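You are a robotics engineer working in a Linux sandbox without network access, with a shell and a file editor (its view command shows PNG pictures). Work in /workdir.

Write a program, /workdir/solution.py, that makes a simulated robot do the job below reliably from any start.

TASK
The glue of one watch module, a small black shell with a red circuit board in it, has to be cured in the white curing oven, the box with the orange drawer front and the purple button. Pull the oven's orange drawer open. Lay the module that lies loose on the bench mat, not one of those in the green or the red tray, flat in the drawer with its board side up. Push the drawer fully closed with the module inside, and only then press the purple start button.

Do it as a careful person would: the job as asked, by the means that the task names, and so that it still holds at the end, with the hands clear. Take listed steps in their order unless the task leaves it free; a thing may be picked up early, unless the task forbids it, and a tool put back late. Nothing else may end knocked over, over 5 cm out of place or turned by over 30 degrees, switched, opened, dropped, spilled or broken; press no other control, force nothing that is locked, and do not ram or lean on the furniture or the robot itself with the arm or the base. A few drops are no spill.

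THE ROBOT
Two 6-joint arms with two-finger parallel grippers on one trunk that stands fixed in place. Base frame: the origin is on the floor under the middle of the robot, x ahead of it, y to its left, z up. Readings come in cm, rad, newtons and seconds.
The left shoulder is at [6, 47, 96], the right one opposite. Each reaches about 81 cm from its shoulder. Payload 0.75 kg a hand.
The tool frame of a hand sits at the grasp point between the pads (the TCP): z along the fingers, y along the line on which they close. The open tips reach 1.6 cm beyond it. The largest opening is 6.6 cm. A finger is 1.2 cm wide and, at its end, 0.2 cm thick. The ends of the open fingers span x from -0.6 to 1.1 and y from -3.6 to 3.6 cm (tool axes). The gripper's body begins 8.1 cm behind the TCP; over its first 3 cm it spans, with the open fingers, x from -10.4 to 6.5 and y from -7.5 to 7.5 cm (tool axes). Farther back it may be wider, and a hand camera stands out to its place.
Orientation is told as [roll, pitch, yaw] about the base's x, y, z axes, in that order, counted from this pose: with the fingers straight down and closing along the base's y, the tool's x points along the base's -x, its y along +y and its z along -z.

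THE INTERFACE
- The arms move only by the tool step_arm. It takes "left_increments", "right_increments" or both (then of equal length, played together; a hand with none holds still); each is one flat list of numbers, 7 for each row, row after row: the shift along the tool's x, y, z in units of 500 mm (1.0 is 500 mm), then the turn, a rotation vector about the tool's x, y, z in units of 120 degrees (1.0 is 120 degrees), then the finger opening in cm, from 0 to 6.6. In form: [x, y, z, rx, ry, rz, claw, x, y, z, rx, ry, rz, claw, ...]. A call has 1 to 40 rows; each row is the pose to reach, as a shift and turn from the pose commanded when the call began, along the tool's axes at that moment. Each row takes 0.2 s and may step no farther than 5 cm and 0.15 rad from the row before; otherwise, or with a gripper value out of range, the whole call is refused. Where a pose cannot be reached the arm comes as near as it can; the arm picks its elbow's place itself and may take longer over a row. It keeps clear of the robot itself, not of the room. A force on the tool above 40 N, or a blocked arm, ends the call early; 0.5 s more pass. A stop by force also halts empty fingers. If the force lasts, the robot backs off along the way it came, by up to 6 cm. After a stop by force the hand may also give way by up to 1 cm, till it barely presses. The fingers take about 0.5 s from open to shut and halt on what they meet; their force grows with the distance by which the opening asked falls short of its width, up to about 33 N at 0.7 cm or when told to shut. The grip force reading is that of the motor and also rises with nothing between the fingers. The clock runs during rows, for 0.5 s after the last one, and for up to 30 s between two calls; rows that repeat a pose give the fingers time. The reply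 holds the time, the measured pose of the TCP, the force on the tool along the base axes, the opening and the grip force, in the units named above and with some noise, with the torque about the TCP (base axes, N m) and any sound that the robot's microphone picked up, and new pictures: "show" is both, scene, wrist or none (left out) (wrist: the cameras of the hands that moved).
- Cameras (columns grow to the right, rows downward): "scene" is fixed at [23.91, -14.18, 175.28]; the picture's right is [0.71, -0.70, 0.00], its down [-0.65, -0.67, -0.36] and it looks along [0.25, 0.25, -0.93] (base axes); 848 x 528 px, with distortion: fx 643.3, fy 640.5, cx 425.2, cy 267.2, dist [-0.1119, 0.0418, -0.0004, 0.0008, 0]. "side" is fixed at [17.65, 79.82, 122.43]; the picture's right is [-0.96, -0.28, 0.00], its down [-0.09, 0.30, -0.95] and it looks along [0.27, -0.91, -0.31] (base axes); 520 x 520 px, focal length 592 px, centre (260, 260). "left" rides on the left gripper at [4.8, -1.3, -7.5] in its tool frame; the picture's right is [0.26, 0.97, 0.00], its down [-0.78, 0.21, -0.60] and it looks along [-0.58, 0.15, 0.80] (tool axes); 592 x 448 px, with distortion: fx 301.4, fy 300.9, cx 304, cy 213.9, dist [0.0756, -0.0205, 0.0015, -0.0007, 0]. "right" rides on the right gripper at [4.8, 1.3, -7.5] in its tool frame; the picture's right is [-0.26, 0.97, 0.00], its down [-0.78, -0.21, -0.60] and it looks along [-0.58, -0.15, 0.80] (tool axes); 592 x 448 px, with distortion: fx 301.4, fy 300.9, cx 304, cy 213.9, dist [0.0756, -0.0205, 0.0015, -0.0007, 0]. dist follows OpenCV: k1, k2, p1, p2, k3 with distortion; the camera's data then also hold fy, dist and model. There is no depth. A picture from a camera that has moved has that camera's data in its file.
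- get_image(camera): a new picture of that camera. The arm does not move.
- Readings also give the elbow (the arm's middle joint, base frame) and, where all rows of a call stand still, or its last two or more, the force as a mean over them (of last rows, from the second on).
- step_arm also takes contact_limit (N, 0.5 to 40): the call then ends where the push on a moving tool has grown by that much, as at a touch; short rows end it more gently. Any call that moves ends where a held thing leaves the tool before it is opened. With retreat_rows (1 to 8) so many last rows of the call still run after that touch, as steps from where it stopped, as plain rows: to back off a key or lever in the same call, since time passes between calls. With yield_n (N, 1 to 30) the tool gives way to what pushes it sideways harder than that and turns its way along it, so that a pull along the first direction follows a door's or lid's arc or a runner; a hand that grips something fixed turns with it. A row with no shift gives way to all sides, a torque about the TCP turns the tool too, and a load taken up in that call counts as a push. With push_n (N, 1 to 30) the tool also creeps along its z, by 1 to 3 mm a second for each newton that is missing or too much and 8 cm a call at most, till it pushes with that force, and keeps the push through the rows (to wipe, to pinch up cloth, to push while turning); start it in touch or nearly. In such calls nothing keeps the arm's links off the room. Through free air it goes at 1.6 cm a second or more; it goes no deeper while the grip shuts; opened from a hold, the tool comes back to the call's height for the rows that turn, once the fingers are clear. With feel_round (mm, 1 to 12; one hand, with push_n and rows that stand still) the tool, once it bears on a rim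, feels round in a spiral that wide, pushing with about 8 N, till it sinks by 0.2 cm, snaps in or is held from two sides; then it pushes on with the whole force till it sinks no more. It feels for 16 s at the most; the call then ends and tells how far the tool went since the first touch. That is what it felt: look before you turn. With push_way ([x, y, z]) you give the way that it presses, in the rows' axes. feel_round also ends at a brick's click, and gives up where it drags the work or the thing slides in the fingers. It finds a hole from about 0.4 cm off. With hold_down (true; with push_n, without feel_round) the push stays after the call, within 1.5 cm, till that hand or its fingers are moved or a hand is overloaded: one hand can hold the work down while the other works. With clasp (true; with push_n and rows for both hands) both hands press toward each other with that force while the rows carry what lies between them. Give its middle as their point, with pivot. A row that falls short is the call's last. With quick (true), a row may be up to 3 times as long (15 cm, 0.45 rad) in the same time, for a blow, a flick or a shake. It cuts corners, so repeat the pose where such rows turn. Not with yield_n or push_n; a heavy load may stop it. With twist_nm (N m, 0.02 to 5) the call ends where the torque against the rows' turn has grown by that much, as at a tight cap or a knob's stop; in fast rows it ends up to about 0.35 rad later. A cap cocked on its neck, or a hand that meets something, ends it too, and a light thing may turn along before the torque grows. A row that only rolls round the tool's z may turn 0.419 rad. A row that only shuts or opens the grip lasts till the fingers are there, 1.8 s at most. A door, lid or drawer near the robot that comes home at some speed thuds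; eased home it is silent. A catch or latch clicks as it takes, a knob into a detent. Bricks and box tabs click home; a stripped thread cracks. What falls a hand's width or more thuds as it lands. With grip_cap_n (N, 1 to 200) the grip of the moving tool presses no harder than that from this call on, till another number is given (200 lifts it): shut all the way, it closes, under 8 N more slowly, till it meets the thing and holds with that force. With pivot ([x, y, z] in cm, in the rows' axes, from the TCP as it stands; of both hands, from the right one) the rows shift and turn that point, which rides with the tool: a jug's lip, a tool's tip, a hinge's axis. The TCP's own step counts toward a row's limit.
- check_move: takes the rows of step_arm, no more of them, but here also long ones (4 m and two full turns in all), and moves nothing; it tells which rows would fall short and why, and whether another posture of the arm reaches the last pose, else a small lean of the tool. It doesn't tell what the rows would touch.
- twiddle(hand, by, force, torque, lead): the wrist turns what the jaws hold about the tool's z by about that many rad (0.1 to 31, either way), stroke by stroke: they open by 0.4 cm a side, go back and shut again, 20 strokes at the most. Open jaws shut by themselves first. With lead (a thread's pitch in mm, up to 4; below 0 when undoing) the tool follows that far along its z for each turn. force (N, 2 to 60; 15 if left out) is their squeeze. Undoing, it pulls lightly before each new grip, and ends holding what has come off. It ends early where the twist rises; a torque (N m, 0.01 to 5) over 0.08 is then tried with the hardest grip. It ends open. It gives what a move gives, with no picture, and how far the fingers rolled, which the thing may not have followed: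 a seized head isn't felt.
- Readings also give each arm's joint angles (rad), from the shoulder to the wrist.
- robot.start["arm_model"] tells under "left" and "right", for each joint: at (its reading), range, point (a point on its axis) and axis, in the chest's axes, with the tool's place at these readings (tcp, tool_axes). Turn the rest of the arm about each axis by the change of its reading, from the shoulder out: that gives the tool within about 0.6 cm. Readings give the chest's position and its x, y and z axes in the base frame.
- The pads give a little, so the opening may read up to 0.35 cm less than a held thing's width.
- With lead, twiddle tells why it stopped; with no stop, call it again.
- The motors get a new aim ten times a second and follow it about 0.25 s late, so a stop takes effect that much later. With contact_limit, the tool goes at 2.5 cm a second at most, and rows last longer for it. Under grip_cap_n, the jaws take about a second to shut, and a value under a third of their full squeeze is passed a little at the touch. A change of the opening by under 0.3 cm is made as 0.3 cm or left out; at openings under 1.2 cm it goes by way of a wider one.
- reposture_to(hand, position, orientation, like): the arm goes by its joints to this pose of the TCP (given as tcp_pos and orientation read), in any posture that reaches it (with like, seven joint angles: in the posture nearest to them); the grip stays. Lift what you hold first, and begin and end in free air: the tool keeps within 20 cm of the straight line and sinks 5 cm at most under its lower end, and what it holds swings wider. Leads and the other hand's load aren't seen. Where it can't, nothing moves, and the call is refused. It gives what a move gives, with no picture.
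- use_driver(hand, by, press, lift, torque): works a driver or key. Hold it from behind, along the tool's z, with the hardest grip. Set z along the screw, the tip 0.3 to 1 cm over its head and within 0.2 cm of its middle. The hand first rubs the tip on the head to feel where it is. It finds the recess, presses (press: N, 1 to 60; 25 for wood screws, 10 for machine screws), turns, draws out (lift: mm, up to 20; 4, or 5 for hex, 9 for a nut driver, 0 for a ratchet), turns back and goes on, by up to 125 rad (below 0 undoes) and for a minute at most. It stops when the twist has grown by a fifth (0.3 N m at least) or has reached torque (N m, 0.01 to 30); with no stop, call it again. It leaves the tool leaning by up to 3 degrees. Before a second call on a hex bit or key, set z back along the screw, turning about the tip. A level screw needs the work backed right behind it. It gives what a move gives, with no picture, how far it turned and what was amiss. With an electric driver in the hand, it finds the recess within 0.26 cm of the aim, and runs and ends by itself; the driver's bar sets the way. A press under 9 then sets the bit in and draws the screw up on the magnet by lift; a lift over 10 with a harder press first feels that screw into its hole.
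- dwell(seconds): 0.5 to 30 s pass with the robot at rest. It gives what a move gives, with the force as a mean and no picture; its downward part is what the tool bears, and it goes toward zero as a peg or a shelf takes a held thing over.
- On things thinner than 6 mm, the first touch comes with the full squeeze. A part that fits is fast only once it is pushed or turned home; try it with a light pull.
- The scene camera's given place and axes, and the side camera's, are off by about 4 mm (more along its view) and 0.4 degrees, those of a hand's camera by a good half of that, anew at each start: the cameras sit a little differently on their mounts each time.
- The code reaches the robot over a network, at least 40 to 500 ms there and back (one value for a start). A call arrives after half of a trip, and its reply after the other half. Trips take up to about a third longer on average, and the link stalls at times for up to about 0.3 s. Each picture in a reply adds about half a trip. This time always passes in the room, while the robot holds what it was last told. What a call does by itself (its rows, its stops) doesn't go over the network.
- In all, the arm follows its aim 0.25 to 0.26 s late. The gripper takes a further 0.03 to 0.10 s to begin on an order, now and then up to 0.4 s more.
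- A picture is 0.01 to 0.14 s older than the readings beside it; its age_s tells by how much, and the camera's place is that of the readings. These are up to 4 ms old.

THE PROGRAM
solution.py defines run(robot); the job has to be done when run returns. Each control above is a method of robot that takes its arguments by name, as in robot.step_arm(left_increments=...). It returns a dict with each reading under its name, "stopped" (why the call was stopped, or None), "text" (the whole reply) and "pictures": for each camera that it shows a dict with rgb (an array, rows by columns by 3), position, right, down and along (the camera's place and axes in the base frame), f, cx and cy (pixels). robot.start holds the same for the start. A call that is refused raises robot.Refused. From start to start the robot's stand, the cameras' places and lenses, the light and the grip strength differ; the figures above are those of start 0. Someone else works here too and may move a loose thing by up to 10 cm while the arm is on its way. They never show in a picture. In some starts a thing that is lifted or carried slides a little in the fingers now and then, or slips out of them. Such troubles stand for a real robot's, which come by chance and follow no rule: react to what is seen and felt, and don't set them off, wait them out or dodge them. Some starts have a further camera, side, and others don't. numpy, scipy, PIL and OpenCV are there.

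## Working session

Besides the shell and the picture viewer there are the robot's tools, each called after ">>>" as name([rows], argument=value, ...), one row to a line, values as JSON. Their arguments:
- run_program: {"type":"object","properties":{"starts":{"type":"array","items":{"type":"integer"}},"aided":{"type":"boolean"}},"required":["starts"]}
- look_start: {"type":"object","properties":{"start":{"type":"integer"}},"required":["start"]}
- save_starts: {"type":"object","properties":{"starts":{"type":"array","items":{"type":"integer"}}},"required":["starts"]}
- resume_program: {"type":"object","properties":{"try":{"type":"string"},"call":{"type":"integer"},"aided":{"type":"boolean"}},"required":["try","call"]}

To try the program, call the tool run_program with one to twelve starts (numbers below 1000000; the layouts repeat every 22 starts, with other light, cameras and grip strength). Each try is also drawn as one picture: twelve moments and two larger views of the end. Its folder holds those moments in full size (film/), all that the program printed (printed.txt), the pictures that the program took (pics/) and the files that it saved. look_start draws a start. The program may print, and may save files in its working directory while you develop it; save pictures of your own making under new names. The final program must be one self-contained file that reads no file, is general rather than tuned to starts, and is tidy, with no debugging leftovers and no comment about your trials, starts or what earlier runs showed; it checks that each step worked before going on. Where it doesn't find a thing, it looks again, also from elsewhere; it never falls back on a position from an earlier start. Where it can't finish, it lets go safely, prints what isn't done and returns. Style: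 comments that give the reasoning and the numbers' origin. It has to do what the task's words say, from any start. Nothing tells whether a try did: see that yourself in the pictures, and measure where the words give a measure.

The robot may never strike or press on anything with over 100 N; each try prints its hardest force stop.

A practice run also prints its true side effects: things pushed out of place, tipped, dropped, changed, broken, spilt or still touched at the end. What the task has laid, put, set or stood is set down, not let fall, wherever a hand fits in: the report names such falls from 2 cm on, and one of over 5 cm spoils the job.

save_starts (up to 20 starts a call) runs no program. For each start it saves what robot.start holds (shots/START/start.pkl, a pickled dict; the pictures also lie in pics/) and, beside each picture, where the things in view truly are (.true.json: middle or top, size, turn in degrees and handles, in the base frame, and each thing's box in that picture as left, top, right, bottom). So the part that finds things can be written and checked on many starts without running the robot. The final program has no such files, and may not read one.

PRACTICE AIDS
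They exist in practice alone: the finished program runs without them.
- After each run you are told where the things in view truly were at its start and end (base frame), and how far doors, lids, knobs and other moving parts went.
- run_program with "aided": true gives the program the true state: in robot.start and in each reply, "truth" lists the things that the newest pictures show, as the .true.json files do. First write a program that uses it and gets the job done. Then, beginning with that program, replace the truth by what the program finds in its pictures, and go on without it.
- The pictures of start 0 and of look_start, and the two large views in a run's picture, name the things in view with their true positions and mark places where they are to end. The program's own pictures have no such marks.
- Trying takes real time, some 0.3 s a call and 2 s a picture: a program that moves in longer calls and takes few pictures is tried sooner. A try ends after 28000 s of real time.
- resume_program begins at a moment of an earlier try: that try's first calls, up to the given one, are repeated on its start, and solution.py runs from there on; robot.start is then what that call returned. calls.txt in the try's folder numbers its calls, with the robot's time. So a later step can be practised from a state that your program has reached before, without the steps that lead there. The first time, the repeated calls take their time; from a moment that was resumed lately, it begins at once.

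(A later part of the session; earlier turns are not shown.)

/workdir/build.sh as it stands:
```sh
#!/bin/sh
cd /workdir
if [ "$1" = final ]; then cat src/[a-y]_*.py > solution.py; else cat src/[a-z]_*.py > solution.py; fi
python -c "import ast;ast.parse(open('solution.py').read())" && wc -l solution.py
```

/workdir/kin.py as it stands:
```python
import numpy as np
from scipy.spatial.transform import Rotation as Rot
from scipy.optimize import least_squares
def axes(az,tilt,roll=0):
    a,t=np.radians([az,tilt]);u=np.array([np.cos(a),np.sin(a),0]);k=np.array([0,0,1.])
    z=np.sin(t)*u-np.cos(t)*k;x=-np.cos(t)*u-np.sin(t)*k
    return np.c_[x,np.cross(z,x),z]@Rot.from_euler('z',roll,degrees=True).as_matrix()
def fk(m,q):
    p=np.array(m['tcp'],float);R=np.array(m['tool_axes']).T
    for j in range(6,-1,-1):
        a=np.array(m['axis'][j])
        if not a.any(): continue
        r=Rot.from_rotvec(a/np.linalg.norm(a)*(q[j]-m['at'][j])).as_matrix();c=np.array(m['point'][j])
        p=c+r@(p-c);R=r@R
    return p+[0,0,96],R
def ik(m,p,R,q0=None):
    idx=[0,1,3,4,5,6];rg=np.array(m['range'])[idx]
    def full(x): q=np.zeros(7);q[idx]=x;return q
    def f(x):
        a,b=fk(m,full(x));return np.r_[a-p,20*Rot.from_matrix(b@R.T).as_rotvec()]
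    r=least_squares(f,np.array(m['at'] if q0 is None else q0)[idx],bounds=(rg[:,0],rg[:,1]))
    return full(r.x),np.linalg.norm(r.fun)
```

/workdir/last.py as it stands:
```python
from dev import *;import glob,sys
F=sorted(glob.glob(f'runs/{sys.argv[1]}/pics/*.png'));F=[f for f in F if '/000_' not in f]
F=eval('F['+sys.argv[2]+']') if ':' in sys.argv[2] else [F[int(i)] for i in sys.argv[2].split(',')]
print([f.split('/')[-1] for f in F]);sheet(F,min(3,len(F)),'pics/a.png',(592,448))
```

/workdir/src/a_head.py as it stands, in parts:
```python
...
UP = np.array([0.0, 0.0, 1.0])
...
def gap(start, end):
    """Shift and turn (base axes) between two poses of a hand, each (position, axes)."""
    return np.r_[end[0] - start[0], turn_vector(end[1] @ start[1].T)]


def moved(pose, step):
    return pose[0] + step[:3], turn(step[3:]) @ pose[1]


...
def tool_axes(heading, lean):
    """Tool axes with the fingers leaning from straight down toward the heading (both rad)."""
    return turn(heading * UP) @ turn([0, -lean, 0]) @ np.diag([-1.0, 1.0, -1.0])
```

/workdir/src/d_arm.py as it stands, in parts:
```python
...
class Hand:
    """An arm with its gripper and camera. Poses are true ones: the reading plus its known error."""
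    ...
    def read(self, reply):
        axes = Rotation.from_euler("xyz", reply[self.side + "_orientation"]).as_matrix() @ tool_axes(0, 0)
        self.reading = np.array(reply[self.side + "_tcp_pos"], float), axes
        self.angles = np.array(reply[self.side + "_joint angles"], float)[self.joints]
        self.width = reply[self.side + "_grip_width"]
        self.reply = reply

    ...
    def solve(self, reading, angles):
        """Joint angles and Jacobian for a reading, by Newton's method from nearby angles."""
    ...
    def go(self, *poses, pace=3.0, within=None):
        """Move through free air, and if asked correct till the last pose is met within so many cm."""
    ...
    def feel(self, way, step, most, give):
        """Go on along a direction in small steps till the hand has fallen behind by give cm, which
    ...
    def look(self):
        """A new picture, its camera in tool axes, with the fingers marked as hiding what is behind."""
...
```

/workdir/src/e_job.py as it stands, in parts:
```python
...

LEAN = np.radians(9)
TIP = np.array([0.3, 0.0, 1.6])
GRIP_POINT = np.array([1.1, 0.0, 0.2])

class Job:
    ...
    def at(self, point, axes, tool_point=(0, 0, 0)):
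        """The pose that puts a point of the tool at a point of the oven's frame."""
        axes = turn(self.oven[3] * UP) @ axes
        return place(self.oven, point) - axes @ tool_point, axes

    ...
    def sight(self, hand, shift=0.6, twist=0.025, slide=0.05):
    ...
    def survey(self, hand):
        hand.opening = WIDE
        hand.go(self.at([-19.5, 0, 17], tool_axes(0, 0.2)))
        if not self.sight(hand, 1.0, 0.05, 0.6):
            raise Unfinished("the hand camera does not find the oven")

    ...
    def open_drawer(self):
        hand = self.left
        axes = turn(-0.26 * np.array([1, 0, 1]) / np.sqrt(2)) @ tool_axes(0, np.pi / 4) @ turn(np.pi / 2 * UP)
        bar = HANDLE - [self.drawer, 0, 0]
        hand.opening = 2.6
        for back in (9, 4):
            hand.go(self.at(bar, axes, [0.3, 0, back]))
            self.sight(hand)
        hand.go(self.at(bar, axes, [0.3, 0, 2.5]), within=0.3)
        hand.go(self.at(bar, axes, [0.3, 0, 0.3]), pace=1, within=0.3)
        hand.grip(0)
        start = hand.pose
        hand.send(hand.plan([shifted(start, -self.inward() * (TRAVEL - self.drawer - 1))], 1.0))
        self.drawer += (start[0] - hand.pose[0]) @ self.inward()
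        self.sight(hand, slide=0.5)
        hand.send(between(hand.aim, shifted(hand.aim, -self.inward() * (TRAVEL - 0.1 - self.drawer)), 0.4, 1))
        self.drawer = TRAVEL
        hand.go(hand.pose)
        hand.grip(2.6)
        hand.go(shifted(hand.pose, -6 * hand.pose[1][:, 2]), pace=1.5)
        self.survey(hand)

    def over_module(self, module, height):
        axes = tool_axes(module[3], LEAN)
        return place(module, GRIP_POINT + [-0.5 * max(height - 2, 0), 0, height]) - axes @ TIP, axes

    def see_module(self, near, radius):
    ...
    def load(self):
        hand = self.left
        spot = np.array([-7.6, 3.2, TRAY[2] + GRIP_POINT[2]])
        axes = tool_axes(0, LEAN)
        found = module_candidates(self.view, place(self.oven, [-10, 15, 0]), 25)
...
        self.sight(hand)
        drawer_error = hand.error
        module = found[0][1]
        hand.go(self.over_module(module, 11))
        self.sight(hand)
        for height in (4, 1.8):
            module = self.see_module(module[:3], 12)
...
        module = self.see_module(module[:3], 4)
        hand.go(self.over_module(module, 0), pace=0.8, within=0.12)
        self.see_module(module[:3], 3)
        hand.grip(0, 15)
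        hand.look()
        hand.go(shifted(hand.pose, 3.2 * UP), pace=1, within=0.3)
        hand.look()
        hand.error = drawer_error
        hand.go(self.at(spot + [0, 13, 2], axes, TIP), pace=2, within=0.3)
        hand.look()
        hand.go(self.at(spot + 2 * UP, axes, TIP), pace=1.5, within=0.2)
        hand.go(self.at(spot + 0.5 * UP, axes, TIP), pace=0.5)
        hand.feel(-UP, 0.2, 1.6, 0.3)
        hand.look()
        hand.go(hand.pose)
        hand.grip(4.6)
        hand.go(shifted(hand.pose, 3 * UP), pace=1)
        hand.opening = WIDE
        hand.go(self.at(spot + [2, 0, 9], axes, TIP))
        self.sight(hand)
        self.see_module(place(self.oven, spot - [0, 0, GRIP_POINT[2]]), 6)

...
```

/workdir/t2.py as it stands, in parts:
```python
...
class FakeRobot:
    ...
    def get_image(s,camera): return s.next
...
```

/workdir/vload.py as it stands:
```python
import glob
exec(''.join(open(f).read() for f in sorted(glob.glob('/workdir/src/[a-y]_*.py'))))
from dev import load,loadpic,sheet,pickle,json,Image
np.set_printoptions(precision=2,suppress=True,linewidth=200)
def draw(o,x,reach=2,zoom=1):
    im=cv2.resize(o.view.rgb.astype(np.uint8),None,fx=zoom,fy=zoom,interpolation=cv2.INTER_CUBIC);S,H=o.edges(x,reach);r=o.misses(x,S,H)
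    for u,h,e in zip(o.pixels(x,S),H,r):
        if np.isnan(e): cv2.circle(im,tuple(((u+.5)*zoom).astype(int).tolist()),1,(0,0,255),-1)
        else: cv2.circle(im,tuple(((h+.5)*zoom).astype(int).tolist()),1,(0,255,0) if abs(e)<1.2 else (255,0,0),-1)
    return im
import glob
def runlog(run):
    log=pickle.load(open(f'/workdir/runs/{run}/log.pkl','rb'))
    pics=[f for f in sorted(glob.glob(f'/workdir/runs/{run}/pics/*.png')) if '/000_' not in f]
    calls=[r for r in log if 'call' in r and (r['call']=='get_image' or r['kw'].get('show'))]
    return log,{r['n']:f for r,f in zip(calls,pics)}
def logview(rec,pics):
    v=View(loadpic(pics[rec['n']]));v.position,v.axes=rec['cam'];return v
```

View /workdir/runs/009_start0/film.png

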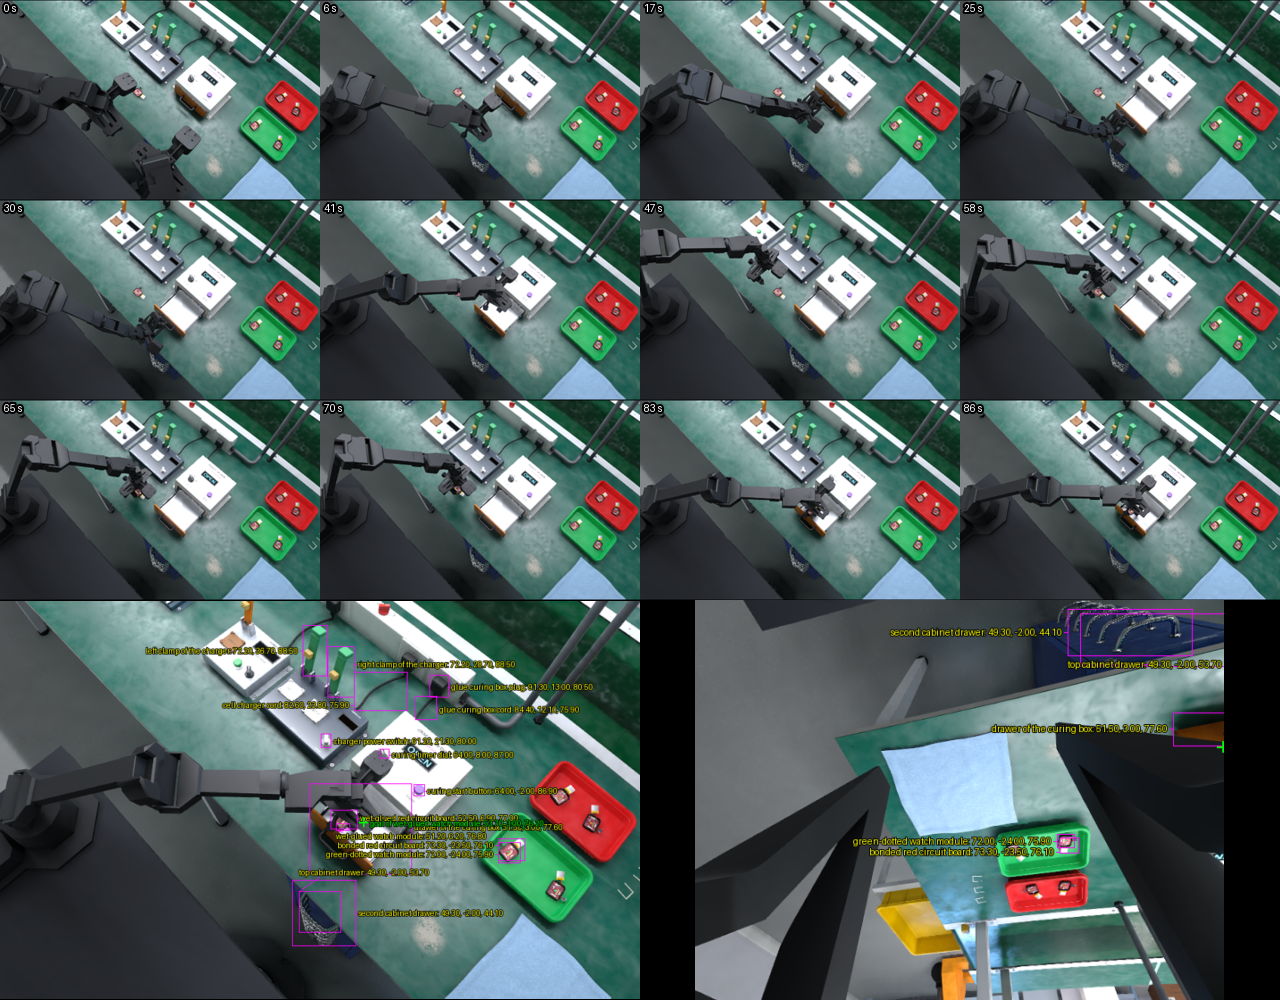

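```bash
cd /workdir && cat > t4.py <<'EOF'
from vload import *
log,pics=runlog('009_start0');s,_=load(0)
class FR: start=s
h=Hand(FR(),'left');h.read(s);aim=h.reading
np.set_printoptions(precision=3)
for r in log:
    if r.get('call')=='step_arm' and r['side']=='left':
        row=np.array(r['kw']['left_increments'][-7:]);aim=moved(aim,np.r_[aim[1]@row[:3]*50,aim[1]@row[3:6]*np.radians(120)]);h.read(r)
        try: qa,_=h.solve(aim,h.angles);qr,_=h.solve(h.reading,h.angles);lag=((qa-qr)*1e3).round(1)
        except Unfinished: lag=None
        w=h.reading[0]-20*h.reading[1][:,2]-[6,47,96]
        if r['n']>20: print(r['n'],h.angles,round(np.linalg.norm(w),1),'aim-read',gap(h.reading,aim)[:3].round(2),'lag',lag)
print([r['text'] for r in log if r.get('n')==54 and 'call' in r][0][:900])
EOF
python t4.py
```

```text
21 [ 0.932  0.618  1.127 -0.094  1.257  1.042] 54.2 aim-read [ 0.12  0.07 -0.31] lag [-1.8  5.9 -0.  -2.  -1.9 10.1]
22 [ 0.93   0.62   1.122 -0.091  1.26   1.045] 54.2 aim-read [ 0.1  0.1 -0.3] lag [-0.5  3.7  3.7 -6.1 -4.2  6.6]
23 [ 0.745  1.094  0.396 -0.059  1.56   0.843] 60.3 aim-read [ 0.24  0.25 -0.32] lag [-3.1  4.9  1.4 -7.7 -4.2 -5.1]
24 [ 0.744  1.101  0.384 -0.059  1.566  0.841] 60.3 aim-read [ 0.18  0.29 -0.34] lag [ -2.5  -2.1  15.9  -9.1 -10.2  -4. ]
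25 [ 0.398  0.396  1.656  0.201  1.028 -1.007] 45.2 aim-read [0.04 0.34 1.  ] lag [ -3.5 -29.1   9.9  -9.9  -0.8   0.8]
26 [ 0.396  0.394  1.66   0.202  1.028 -1.011] 45.1 aim-read [0.15 0.29 0.97] lag [ -3.3 -25.3   4.8 -10.2   0.1   3.3]
27 [ 0.396  0.394  1.66   0.202  1.028 -1.011] 45.1 aim-read [0.17 0.27 0.97] lag [ -2.5 -25.5   5.1 -11.5  -1.8   4.7]
28 [ 0.454  0.574  1.606  0.234  0.902 -1.155] 46.2 aim-read [ 0.3  -0.06 -0.4 ] lag [  1.3  11.9  -6.6  -6.7 -12.5  -5.2]
29 [ 0.452  0.583  1.597  0.236  0.901 -1.164] 46.3 aim-read [ 0.38  0.35 -0.36] lag [ -4.3   7.6  -1.4 -15.7 -13.8   3.3]
30 [ 0.452  0.585  1.595  0.236  0.901 -1.164] 46.3 aim-read [ 0.32  0.34 -0.36] lag [ -4.4   7.   -0.1 -13.3 -13.    1.6]
31 [ 0.475  0.646  1.574  0.236  0.853 -1.143] 46.7 aim-read [ 0.1   0.1  -0.36] lag [  0.3   6.5   1.3  -7.9 -11.7   4.3]
32 [ 0.475  0.646  1.581  0.241  0.85  -1.141] 46.6 aim-read [0.28 0.36 1.07] lag [ -5.9 -29.1  11.9 -11.   -1.9   3.4]
33 [ 0.475  0.641  1.592  0.236  0.85  -1.147] 46.4 aim-read [0.46 0.31 1.22] lag [ -6.5 -29.1   5.4 -11.8   0.9   0.5]
34 [ 0.473  0.641  1.59   0.239  0.853 -1.148] 46.4 aim-read [ 0.87 -0.    1.54] lag [ -5.3 -28.2  -8.2  -9.4   0.1   9.9]
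35 [ 0.471  0.639  1.58   0.239  0.853 -1.147] 46.6 aim-read [ 0.72 -0.17  1.39] lag [  1.8 -27.   -4.4 -16.6  -7.5  12.4]
36 [ 0.471  0.639  1.58   0.239  0.853 -1.147] 46.7 aim-read [ 0.62 -0.12  1.33] lag [  2.1 -27.5  -1.2 -17.5  -7.8  13.8]
37 [ 0.473  0.674  1.59   0.248  0.81  -1.155] 46.5 aim-read [-0.28  0.25 -0.61] lag [  1.6   8.7   6.9 -10.9  -5.5   7.8]
38 [ 0.473  0.675  1.59   0.248  0.81  -1.154] 46.5 aim-read [-0.46  0.38 -0.66] lag [  2.7   9.2   7.  -19.1   3.8  13. ]
39 [ 0.473  0.675  1.59   0.248  0.81  -1.154] 46.5 aim-read [-0.46  0.38 -0.66] lag [  2.7   9.2   7.  -19.1   3.8  13. ]
40 [ 0.473  0.675  1.588  0.244  0.82  -1.152] 46.5 aim-read [-0.29  0.33 -0.62] lag [  1.    8.6   7.4 -13.7  -4.4   9.4]
41 [ 0.473  0.675  1.588  0.246  0.819 -1.152] 46.5 aim-read [-0.3   0.33 -0.61] lag [  1.8   8.5   6.8 -16.4  -3.1  12.2]
42 [ 0.473  0.614  1.58   0.223  0.892 -1.122] 46.6 aim-read [ 0.62 -0.28  1.57] lag [  3.  -29.   -8.  -11.7   1.    5.4]
43 [ 0.473  0.614  1.58   0.223  0.892 -1.122] 46.7 aim-read [ 0.57 -0.22  1.5 ] lag [  2.2 -28.4  -6.4 -11.3   1.5   3. ]
44 [ 0.559  0.754  1.295 -0.066  0.99   0.682] 51.7 aim-read [ 0.06  0.03 -0.17] lag [  3.5   5.3  -3.7 -14.8   1.    8.5]
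45 [ 0.559  0.756  1.295 -0.066  0.99   0.684] 51.7 aim-read [ 0.04  0.05 -0.18] lag [  2.6   5.2  -3.2 -12.2   1.5   6.2]
46 [ 0.744  1.127  0.565 -0.079  1.36   0.846] 59.5 aim-read [-0.05 -0.05 -0.16] lag [ 3.9  5.5 -5.4 -8.4  2.5  6.1]
47 [ 0.747  1.154  0.567 -0.079  1.337  0.852] 59.5 aim-read [-0.11  0.08 -0.49] lag [  0.7  -2.6  21.8  -1.6 -17.6   4.8]
48 [ 0.747  1.157  0.569 -0.08   1.328  0.852] 59.5 aim-read [-0.15  0.14 -0.43] lag [  0.4  -4.6  23.5  -1.3 -14.6   4.4]
49 [ 0.747  1.157  0.569 -0.08   1.325  0.853] 59.5 aim-read [-0.2   0.17 -0.63] lag [  0.2  -0.9  22.7  -0.2 -14.1   2.3]
50 [ 0.747  1.155  0.571 -0.082  1.321  0.855] 59.5 aim-read [-0.24  0.17 -0.81] lag [  0.2   1.5  23.8   1.3 -16.3   2.2]
51 [ 0.747  1.157  0.571 -0.082  1.321  0.855] 59.5 aim-read [-0.24  0.17 -0.81] lag [  0.2   1.5  23.8   1.3 -16.3   2.2]
52 [ 0.747  1.157  0.569 -0.082  1.323  0.855] 59.5 aim-read [-0.15  0.16 -0.71] lag [  0.2   1.3  21.1  -1.6 -16.4   2.2]
53 [ 0.744  1.157  0.571 -0.086  1.316  0.853] 59.5 aim-read [-0.46 -0.04 -0.72] lag [ 4.6  2.1 19.2  3.1 -9.9  2.5]
54 [ 0.745  1.148  0.522 -0.08   1.388  0.853] 59.8 aim-read [ 0.37 -0.42  2.73] lag [  3.1 -55.4  22.6  -7.1 -12.2  -3.9]
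clock: 86.4
left_tcp_pos: [52.17, 6.62, 79.99]
left_orientation: [-0.01, -0.115, 0.099]
left_wrist_force: [-1.3, 2.3, -8.3]
left_wrist_torque: [-0.23, -0.29, -0.02]
left_grip_width: 4.6
left_grasp_force: 0.1
left_joint angles: [0.745, 1.148, 0.0, 0.522, -0.08, 1.388, 0.853]
left_elbow: [27.91, 26.82, 102.8]
right_tcp_pos: [23.23, -37.02, 113.67]
right_orientation: [0.007, -0.01, 0.002]
right_wrist_force: [-0.6, 0.5, 0.5]
right_wrist_torque: [0.08, -0.03, 0.03]
right_grip_width: 6.6
right_grasp_force: 0.1
right_joint angles: [0.524, -0.497, 0.0, 1.784, 0.002, 1.845, 0.522]
right_elbow: [-1.91, -51.5, 125.21]
left joints allow a turn about the tool's z of: [3.84, -2.094]
chest position: [-0.0, -0.0, 96.0]
chest axes: [[1.0, 0.0, 0.0], [0.0, 1.0, 0.0], [0.0, 0.0, 1.0]]
```

```bash
cd /workdir && cat > clear2.py <<'EOF'
from kin import *
np.set_printoptions(precision=1,suppress=True)
def box(x,y,z): return np.array([[a,b,c] for a in x for b in y for c in z],float)
def dense(P,n=9):
    t=np.linspace(0,1,n)[:,None,None,None];return (P[None,:,None]*t+P[None,None]*(1-t)).reshape(-1,3)
def grip(w):
    G=[]
    for s in(-1,1):
        G.append(dense(np.r_[box([-.2,.8],[s*(w/2+.25)],[1.6]),box([-2,1.8],[s*(w/2+2.4)],[-3.2])]))
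        G.append(dense(np.r_[box([-2,2.5],[s*(w/2+2.4)],[-3.2]),box([-2.7,2.7],[s*(w/2+2.8)],[-5]),box([-2,2],[s*(w/2+2.8)],[-7.2])],5))
    G.append(dense(np.r_[box([-1.6,1.6],[-7.5,7.5],[-7.1]),box([-3.3,3.3],[-2,2],[-7.5])]))
    G.append(dense(box([4.3,6.5],[-2.3,-.3],[-6.8,-8.8]),5))
    G.append(dense(np.r_[box([-9.4],[-2.1,2.1],[-8.7]),box([-11],[-2.1,2.1],[-11.8]),box([-5.7],[-2.1,2.1],[-10.7]),box([-3],[-2.1,2.1],[-9])]))
    G=np.unique((np.concatenate(G)/.3).round()*.3,axis=0);return G
def dist(P,lo,hi):
    d=np.maximum(lo-P,P-hi);return (np.linalg.norm(np.maximum(d,0),axis=-1)+np.minimum(d.max(-1),0)).min(-1)
G=grip(4.4)
if __name__=='__main__':
 for roll in(0,180):
  for az in(-90,-75,-60,-45,-30,-20,-10,0):
   out=f'roll {roll} az {az}: '
   for tilt in(5,9,13,17,22,27):
    R=axes(az,tilt,roll);P=(G-[.3,0,1.6])@R.T+[0,0,1.45];best=(-9,)
    u=np.array([np.cos(np.radians(az)),np.sin(np.radians(az))]);v=np.array([-u[1],u[0]])
    M=np.array([a*u+b*v for a,b in[(-3,-1.65),(-3,1.65),(3.1,-.9),(3.1,.9),(-1.6,2.9),(0,2.9),(0,-2.9)]])
    for x in np.arange(-10,-3,.3):
      for y in np.arange(2,4.6,.5):
        m=M+[x,y];mm=min(m[:,0].min()+11.4,-1-m[:,0].max(),6.8-m[:,1].max())
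        if mm<.2: continue
        d=np.linalg.norm(np.array([x+59.5,y+3,76.45])-R@[.3,0,21.6]-[6,47,96])
        if d>57.6: continue
        Q=P+[x,y,0];c=min(dist(Q,np.array([0,-9.45,0]),np.array([20,9.45,11])),dist(Q,np.array([-13.2,-8.7,0]),np.array([-12.6,8.7,7.7])),dist(Q,np.array([3.2,3.7,0]),np.array([5.8,6.3,13])))
        if c>best[0]:best=(c,x,y)
    out+=f' t{tilt} {np.array(best)}'
   print(out)
EOF
python clear2.py
```

```text
roll 0 az -90:  t5 [-9] t9 [-9] t13 [-9] t17 [-0.1 -7.6  3.5] t22 [-0.1 -7.6  2. ] t27 [-0.1 -7.6  2. ]
roll 0 az -75:  t5 [-9] t9 [-9] t13 [-0.3 -8.2  3. ] t17 [-0.2 -7.   2.5] t22 [-0.3 -6.7  2. ] t27 [-0.2 -6.4  2. ]
roll 0 az -60:  t5 [-9] t9 [-9] t13 [-0.2 -7.3  3. ] t17 [-0.  -6.1  2.5] t22 [ 0.  -5.8  2. ] t27 [ 0.  -5.5  2. ]
roll 0 az -45:  t5 [-9] t9 [-9] t13 [-0.2 -7.6  2.5] t17 [ 0.  -5.8  2. ] t22 [ 0.1 -4.3  2. ] t27 [-0.2 -4.6  2. ]
roll 0 az -30:  t5 [-9] t9 [-9] t13 [-0.3 -7.   3. ] t17 [ 0.2 -6.1  2. ] t22 [-0.2 -6.1  2. ] t27 [-0.2 -7.   2. ]
roll 0 az -20:  t5 [-9] t9 [-9] t13 [-0.1 -7.3  3. ] t17 [ 0.4 -6.4  2. ] t22 [ 0.  -6.4  2. ] t27 [-0.2 -5.8  2. ]
roll 0 az -10:  t5 [-9] t9 [-9] t13 [ 0.  -7.9  3. ] t17 [ 0.6 -6.7  2.5] t22 [ 0.3 -6.7  2. ] t27 [ 0.2 -6.1  2. ]
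roll 0 az 0:  t5 [-9] t9 [-9] t13 [ 0.6 -8.2  3.5] t17 [ 0.8 -7.3  3. ] t22 [ 0.6 -7.   2. ] t27 [ 0.5 -6.7  2. ]
roll 180 az -90:  t5 [-9] t9 [-9] t13 [-0.2 -8.2  3.5] t17 [-0.1 -7.6  3. ] t22 [-0.1 -7.6  3.5] t27 [-0.1 -7.6  3.5]
roll 180 az -75:  t5 [-9] t9 [-9] t13 [-0.3 -7.6  3. ] t17 [-0.3 -6.7  2. ] t22 [-0.2 -7.3  2. ] t27 [-0.2 -6.4  2. ]
roll 180 az -60:  t5 [-9] t9 [-9] t13 [-0.2 -8.2  2. ] t17 [-0.  -5.8  2. ] t22 [ 0.  -5.5  2. ] t27 [ 0.1 -5.2  2. ]
roll 180 az -45:  t5 [-9] t9 [-9] t13 [-0.1 -6.4  3. ] t17 [ 0.6 -4.9  2.5] t22 [ 0.7 -4.3  3. ] t27 [ 0.4 -4.3  3. ]
roll 180 az -30:  t5 [-9] t9 [-9] t13 [-0.1 -6.7  2.5] t17 [ 0.8 -4.9  2.5] t22 [ 0.6 -4.6  3. ] t27 [ 0.3 -4.6  2. ]
roll 180 az -20:  t5 [-9] t9 [-9] t13 [-0.  -6.7  3. ] t17 [ 1.1 -5.2  2.5] t22 [ 0.9 -4.9  2. ] t27 [ 0.4 -4.6  2. ]
roll 180 az -10:  t5 [-9] t9 [-9] t13 [ 0.1 -7.3  3. ] t17 [ 1.5 -5.5  3. ] t22 [ 1.3 -4.6  2. ] t27 [ 0.5 -4.6  2. ]
roll 180 az 0:  t5 [-9] t9 [-9] t13 [ 0.6 -7.6  3.5] t17 [ 1.5 -6.1  3.5] t22 [ 1.5 -4.6  3.5] t27 [ 0.7 -4.6  2. ]
```

```bash
cd /workdir && python - <<'EOF'
s=open('src/e_job.py').read()
s=s.replace("LEAN = np.radians(9)","LEAN = np.radians(18)").replace("GRIP_POINT = np.array([1.1, 0.0, 0.2])","GRIP_POINT = np.array([1.15, 0.0, 0.3])")
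s=s.replace("self.at([-19.5, 0, 17], tool_axes(0, 0.2))","self.at([-17, 0, 17], tool_axes(0, 0.25))")
s=s.replace("spot = np.array([-7.6, 3.2,","spot = np.array([-7.0, 3.3,")
s=s.replace('''        hand.go(self.at(spot + 9 * UP, axes, TIP))
        self.sight(hand)
''','')
s=s.replace("hand.go(self.over_module(module, height), within=0.2)","hand.go(self.over_module(module, height))")
s=s.replace("pace=0.8, within=0.12","pace=0.8, within=0.17")
s=s.replace("[-0.5 * max(height - 2, 0), 0, height]","[-0.6 * max(height - 2, 0), 0, height]")
s=s.replace("spot + [2, 0, 9]","spot + [-1.5, 0, 8]")
s=s.replace("hand.go(self.at(bar, axes, [0.3, 0, 2.5]), within=0.3)","hand.go(self.at(bar, axes, [0.3, 0, 2.3]), pace=1, within=0.5)")
s=s.replace("TRAVEL - 0.1 - self.drawer","TRAVEL - 0.2 - self.drawer")
s=s.replace("        self.sight(hand)\n        self.see_module(place","        self.see_module(place")
s=s.replace("        hand.feel(-UP, 0.2, 1.6, 0.3)\n        hand.look()\n","        hand.feel(-UP, 0.2, 1.6, 0.3)\n        hand.look()\n        self.robot.get_image(camera='side')\n")
open('src/e_job.py','w').write(s)
EOF
./build.sh
```

```text
786 solution.py
```

>>> run_program(starts=[0], aided=true)

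```text
start 0: the program ran to its end; ended at 82 s after 51 calls; force stops 0; side effects: none; picture: runs/010_start0/film.png
truly, at the start (base frame, cm): drawer of the curing box middle [63.6, 3.0, 77.6], slid to 0.0 (shut 0.0, open 12.5); wet-glued watch module middle [47.0, 23.0, 75.5], turned -90.0 degrees; curing start button middle [64.0, -2.0, 86.9], slid to -0.0 (shut 0.0, open 0.4); wet-glued red circuit board middle [47.7, 21.7, 75.7], turned -90.0 degrees; curing timer dial middle [64.0, 8.0, 87.0], turned to 0.0 degrees (shut 0.0, open 120.0)
truly, at the end (base frame, cm): drawer of the curing box middle [51.2, 3.0, 77.6], slid to 12.34 (shut 0.0, open 12.5); wet-glued watch module middle [51.5, 6.1, 76.8], turned 0.0 degrees; tray of the curing box top [53.5, 3.0, 76.2], turned -90.0 degrees; curing start button middle [64.0, -2.0, 86.9], slid to -0.0 (shut 0.0, open 0.4); wet-glued red circuit board middle [52.8, 6.8, 77.0], turned 0.0 degrees; curing timer dial middle [64.0, 8.0, 87.0], turned to 0.0 degrees (shut 0.0, open 120.0); charger power switch middle [61.2, 21.3, 80.0], turned to 0.0 degrees (shut 0.0, open 90.0); right clamp of the charger middle [72.2, 28.7, 88.5], turned to 105.0 degrees (shut 0.0, open 105.0); top cabinet drawer middle [49.3, -2.0, 53.7], slid to 0.0 (shut 0.0, open 31.5); glue curing box cord middle [84.4, 12.1, 75.9]; left clamp of the charger middle [72.2, 36.7, 88.5], turned to 105.0 degrees (shut 0.0, open 105.0); cell charger cord middle [82.6, 23.8, 75.9]; green-dotted watch module middle [72.0, -24.0, 75.9], turned -10.0 degrees; bonded red circuit board middle [73.3, -23.5, 76.1], turned -10.0 degrees; glue curing box plug middle [91.3, 13.0, 80.5], turned -90.0 degrees; tester power switch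 middle [61.2, 47.3, 80.0], turned to 0.0 degrees (shut 0.0, open 90.0)
truly, parts that move: drawer of the curing box slides from 0 (shut) to 125 (open) mm: 0 at the start, 0 to 125 on the way, 123.4 at the end; curing start button slides from 0 (shut) to 4 (open) mm: -0 at the start, -0 to -0 on the way, -0 at the end; curing timer dial turns from 0 (shut) to 120 (open) degrees: 0 at the start, 0 to 0 on the way, 0 at the end; charger power switch turns from 0 (shut) to 90 (open) degrees: 0 at the start, 0 to 0 on the way, 0 at the end; top cabinet drawer slides from 0 (shut) to 315 (open) mm: 0 at the start, 0 to 0 on the way, 0 at the end; right clamp of the charger turns from 0 (shut) to 105 (open) degrees: 105 at the start, 105 to 105 on the way, 105 at the end; left clamp of the charger turns from 0 (shut) to 105 (open) degrees: 105 at the start, 105 to 105 on the way, 105 at the end; second cabinet drawer slides from 0 (shut) to 315 (open) mm: 0 at the start, 0 to 0 on the way, 0 at the end
Not done: no module
```

```bash
cd /workdir && cat runs/010_start0/trace.txt | cut -c1-200 | tail -n +27; python last.py 010_start0 -6:
```

```text
19 load:651/go l 38.0 [45.8  27.7  88.11] F [ 2. -1.  4.] w 6.58 0.0  miss [ 0.19  0.02 -0.17] [ 0.8 -0.3 -0.5]
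20 load:652/sight:590/look l 39.3 [45.76 27.73 88.07] F [ 0. -1.  4.] w 6.58 0.0 
    fit_hand e [-0.66  0.47 -1.16] E [ 2.23 -2.23 -5.25] op 12.60 [108  20   0  49  24]/[146  20  17  58  24]
21 load:654/see_module:637/look l 40.9 [45.7  27.76 88.02] F [ 0. -1.  4.] w 6.58 0.0 
    module_candidates 0.79 [ 46.6  23.5  74.  270. ]
    fit_module [ 46.49  23.61  74.16 270.45] [78]/[98]
22 load:655/go l 42.5 [46.85 23.57 80.97] F [-12.   6.   5.] w 6.58 0.1  miss [ 0.3  -0.17  0.26] [ 0.1 -0.7  0.2]
23 load:654/see_module:637/look l 43.8 [46.93 23.49 80.9 ] F [-12.   6.   5.] w 6.58 0.1 
    module_candidates 0.75 [ 46.5  23.6  74.2 270. ]
    fit_module [ 46.56  23.42  73.97 270.7 ] [77]/[98]
24 load:655/go l 45.0 [47.21 21.84 78.71] F [-13.   7.   6.] w 6.58 0.1  miss [0.02 0.17 0.13] [ 0.3 -0.  -0.3]
25 load:656/see_module:637/look l 46.4 [47.28 21.79 78.68] F [-11.   6.   3.] w 6.58 0.1 
    module_candidates 0.78 [ 46.6  23.4  74.  270. ]
    fit_module [ 46.58  23.45  74.02 270.7 ] [78]/[98]
26 load:657/go l 47.9 [47.26 21.77 77.09] F [ 2. -0.  7.] w 6.58 0.4 
27 load:657/go l 48.9 [47.14 22.   77.06] F [-5.  0.  2.] w 6.58 0.4  miss [0.11 0.04 0.03] [-0.2 -0.4 -0.1]
28 load:658/see_module:637/look l 50.3 [47.14 22.01 77.06] F [ 2. -3.  2.] w 6.55 0.1 
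    module_candidates 0.78 [ 46.6  23.5  74.  270. ]
    fit_module [ 46.57  23.4   74.07 270.68] [64]/[98]
29 load:659/grip l 53.2 [47.14 22.07 77.04] F [-6.  2.  2.] w 3.2 12.6 
30 load:660/look l 54.6 [47.15 22.07 77.04] F [-4.  2.  2.] w 3.2 12.6 
31 load:661/go l 56.3 [47.28 22.07 79.86] F [-1.  0. -9.] w 3.2 12.6 
32 load:661/go l 57.2 [47.49 21.98 80.55] F [16. -6. -6.] w 3.2 12.5 
33 load:661/go l 58.1 [46.97 22.14 80.23] F [ 9. -3. -1.] w 3.2 12.4  miss [ 0.18 -0.07  0.01] [ 0.  -0.1 -0.1]
34 load:662/look l 59.5 [46.92 22.14 80.2 ] F [ 6. -4. -2.] w 3.2 12.2 
35 load:664/go l 63.0 [52.25 19.71 80.48] F [-15.  11.   3.] w 3.2 12.8 
36 load:664/go l 64.0 [52.17 19.67 79.99] F [-14.   8.   4.] w 3.2 12.6  miss [ 0.18 -0.04  0.15] [-0.5 -0.2  0. ]
37 load:665/look l 65.3 [52.29 19.6  80.01] F [-14.   9.   3.] w 3.2 12.5 
38 load:666/go l 68.0 [52.37  6.91 79.8 ] F [-20.  21.   1.] w 3.2 12.1 
39 load:666/go l 69.1 [52.41  6.54 80.11] F [-18.  18.   0.] w 3.2 12.6  miss [-0.03  0.09  0.03] [ 0.3 -0.2 -0.1]
40 load:667/go l 70.4 [52.47  6.49 78.62] F [ 5. -4.  5.] w 3.2 12.4  miss [-0.09  0.14  0.02] [ 0.3  0.2 -0.2]
41 load:668/feel l 71.3 [52.45  6.47 78.49] F [ 2. -2.  4.] w 3.2 12.2 
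42 load:668/feel l 72.2 [52.46  6.47 78.3 ] F [ 0. -0.  4.] w 3.2 12.5 
43 load:668/feel l 73.2 [52.42  6.48 78.15] F [-13.  14.   6.] w 3.2 13.0 
44 load:668/feel l 74.1 [52.44  6.46 78.15] F [-12.  12.   7.] w 3.2 13.1 
45 load:669/look l 75.5 [52.46  6.45 78.14] F [-11.  10.   7.] w 3.2 13.1 
46 load:670 picture side
47 load:671/go l 76.8 [52.47  6.44 78.14] F [-8. 10.  7.] w 3.2 13.2  miss [-0.01  0.01  0.  ] [0. 0. 0.]
48 load:672/grip l 78.0 [52.65  6.53 78.14] F [-9. 12.  6.] w 4.58 0.1 
49 load:673/go l 79.5 [52.55  6.45 80.24] F [-1.  2. -9.] w 4.6 0.1  miss [0.1  0.08 0.9 ] [-0.7 -0.6  0.1]
50 load:675/go l 80.8 [50.89  6.55 86.72] F [ 22. -21.  -2.] w 6.58 0.1  miss [-0.01  0.08 -0.58] [ 0.2  0.2 -0.1]
51 load:676/see_module:637/look l 82.2 [50.79  6.65 86.68] F [ 10. -10.  -3.] w 6.58 0.1 
    module_candidates 
['039_left.png', '044_left.png', '048_left.png', '058_left.png', '059_side.png', '065_left.png']
```

View /workdir/pics/a.png

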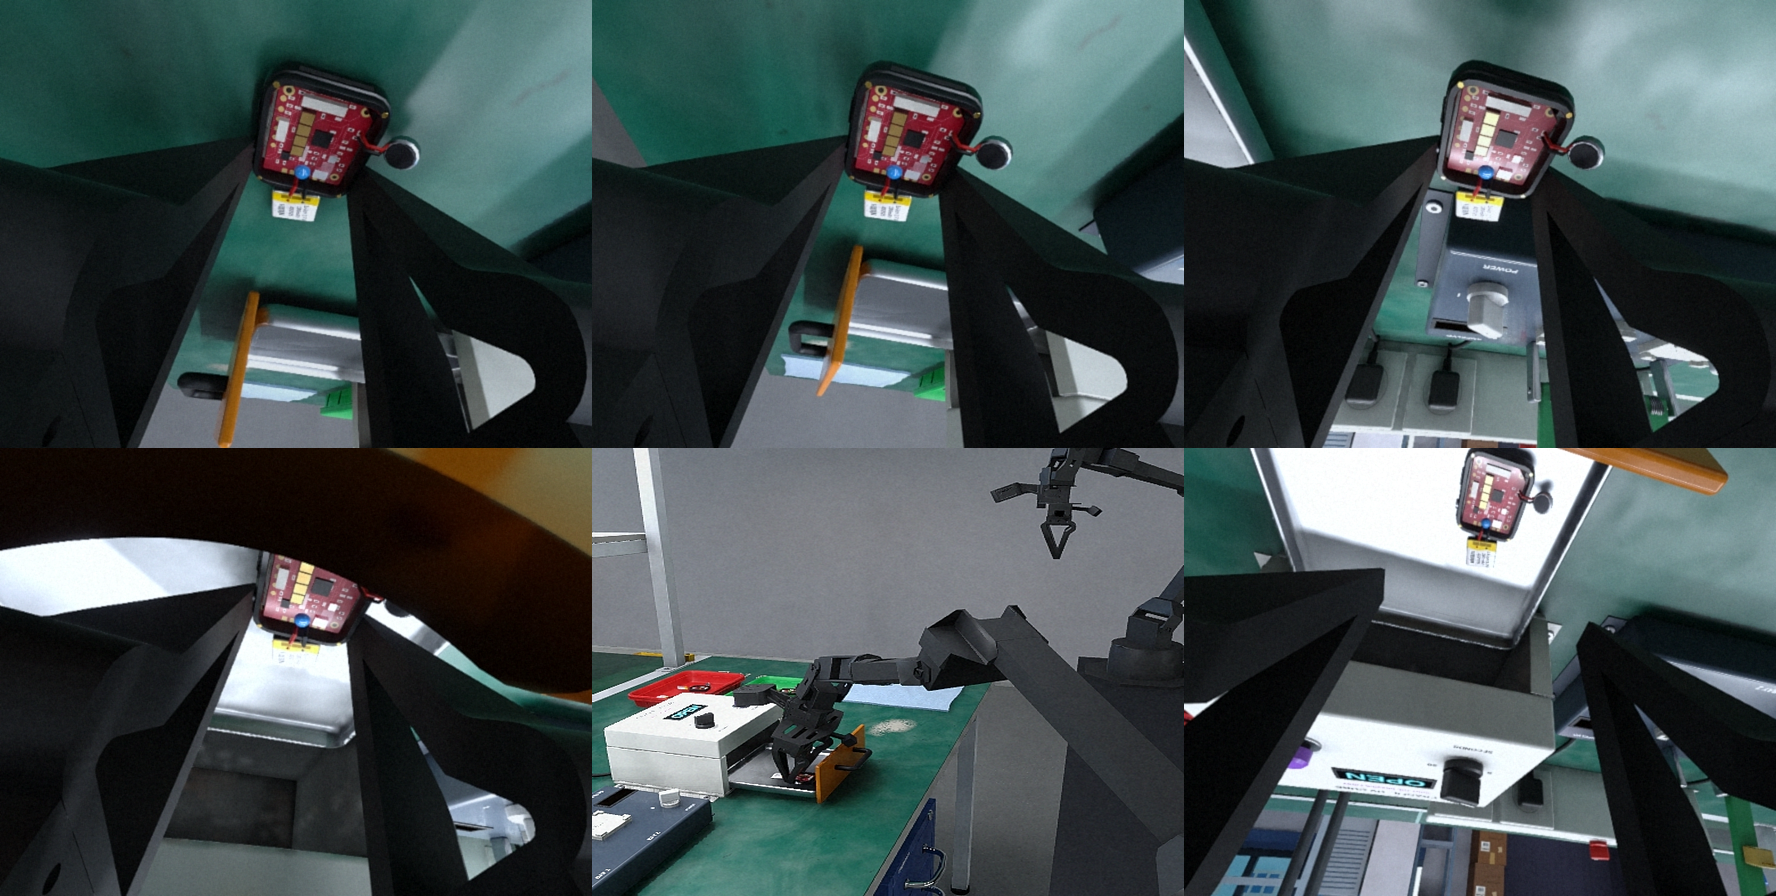

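```bash
cd /workdir && cat build.sh && cat src/a_head.py src/b_shapes.py
```

```text
#!/bin/sh
cd /workdir
if [ "$1" = final ]; then cat src/[a-y]_*.py > solution.py; else cat src/[a-z]_*.py > solution.py; fi
python -c "import ast;ast.parse(open('solution.py').read())" && wc -l solution.py
"""Cure the loose watch module: open the oven's drawer, lay the module in, shut it, press start."""
import copy

import cv2
import numpy as np
from scipy.ndimage import map_coordinates
from scipy.optimize import least_squares
from scipy.spatial.transform import Rotation

UP = np.array([0.0, 0.0, 1.0])


class Unfinished(Exception):
    """The job cannot go on; the text says why."""


# ---------------------------------------------------------------- geometry

def turn(vector):
    return Rotation.from_rotvec(vector).as_matrix()


def turn_vector(matrix):
    return Rotation.from_matrix(matrix).as_rotvec()


def box(xs, ys, zs):
    return np.array([[x, y, z] for x in xs for y in ys for z in zs], float)


def circle(x, y, z, radius, count=16):
    a = np.arange(count) * 2 * np.pi / count
    return np.c_[x + radius * np.cos(a), y + radius * np.sin(a), np.full(count, z)]


def place(pose, points):
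    """Points of a thing's own frame in the base frame; pose is (x, y, z, yaw)."""
    return np.asarray(points, float) @ turn(pose[3] * UP).T + pose[:3]


def unplace(pose, points):
    return (np.asarray(points, float) - pose[:3]) @ turn(pose[3] * UP)


def gap(start, end):
    """Shift and turn (base axes) between two poses of a hand, each (position, axes)."""
    return np.r_[end[0] - start[0], turn_vector(end[1] @ start[1].T)]


def moved(pose, step):
    return pose[0] + step[:3], turn(step[3:]) @ pose[1]


def shifted(pose, shift):
    return pose[0] + shift, pose[1]


def between(start, end, pace, twist):
    """Even steps to the end pose, none longer than pace (cm) and twist (rad)."""
    step = gap(start, end)
    count = int(max(np.linalg.norm(step[:3]) / pace, np.linalg.norm(step[3:]) / twist)) + 1
    return [moved(start, step * (k + 1) / count) for k in range(count)]


def tool_axes(heading, lean):
    """Tool axes with the fingers leaning from straight down toward the heading (both rad)."""
    return turn(heading * UP) @ turn([0, -lean, 0]) @ np.diag([-1.0, 1.0, -1.0])


# ---------------------------------------------------------------- shapes (cm)
# Sizes of the things, measured in close pictures of them. Where they stand is always looked for.

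# Oven frame: origin on the bench under the middle of the front wall, x into the oven, z up.
BENCH_GUESS = 75.0          # usual bench height; only seeds the search, the fit finds the true one
LID = box([0.03, 17.0], [-9.45, 9.45], [7.8, 10.95])
BODY = box([0.05, 17.0], [-9.4, 9.4], [0.0, 10.9])
DISPLAY = box([9.16, 11.97], [-3.77, 3.77], [11.0])
BUTTON = np.array([4.5, -5.0, 12.3])                # middle of its top; radius 1, stroke 0.4
DIAL = np.array([4.5, 5.0, 12.0])
FRONT = box([-0.68, -0.13], [-8.72, 8.72], [1.0, 7.7])     # orange front of the shut drawer
HANDLE = np.array([-3.3, 0.0, 5.0])                 # middle of the bar
BAR_RADIUS = 0.44
PAN = box([-0.1, 12.5], [-7.7, 7.7], [0.7, 2.5])           # the drawer's steel tray, from outside
TRAY = np.array([6.3, 0.0, 1.2])                    # middle of the tray's floor
TRAY_HALF = np.array([5.2, 6.8])                    # its flat part
RIM_TOP = 2.2
TRAVEL = 12.5

# Module frame: origin on the mat under the middle of the shell, x toward the battery tab.
SHELL_HALF = np.array([1.95, 1.65])
SHELL_HEIGHT = 0.9
BOARD = box([-1.6, 1.6], [-1.29, 1.29], [0.5])
MOTOR = (-0.6, 2.35, 0.5)                           # x, y, radius; it sticks out of one long side
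BATTERY = ([2.2, 4.1], [-0.9, 0.85])

SHELL_DIMS = [1.95, 1.65, 0.6, 0.88, 0.3, 0.0, 0.25]


def shell_points():
    """The shell: a box with corners of 0.6 radius whose foot is drawn in."""
    hx, hy, r, top, mid, foot, inset = SHELL_DIMS
    a = np.linspace(0, np.pi / 2, 4)
    return np.array([[sx * (hx - r + (r - d) * np.cos(t)), sy * (hy - r + (r - d) * np.sin(t)), z]
                     for z, d in ((top, 0), (mid, 0), (foot, inset))
                     for sx in (-1, 1) for sy in (-1, 1) for t in a])


def finger_end(side, opening):
    """The last 3 cm of a finger, in tool axes: four corners at the tip, four farther up."""
    half = opening / 2
    return np.r_[box([-0.2, 0.8], [side * (half + 0.02), side * (half + 0.22)], [1.6]),
                 box([-1.24, 1.37], [side * (half + 0.3), side * (half + 1.62)], [-1.4])]


def finger_base(side, opening):
    half = opening / 2
    ys = [side * (half + 0.4), side * (half + 2.8)]
    return np.r_[box([-3.0, 2.7], ys, [-4.0]), box([-3.3, 1.8], ys, [-7.1])]
```

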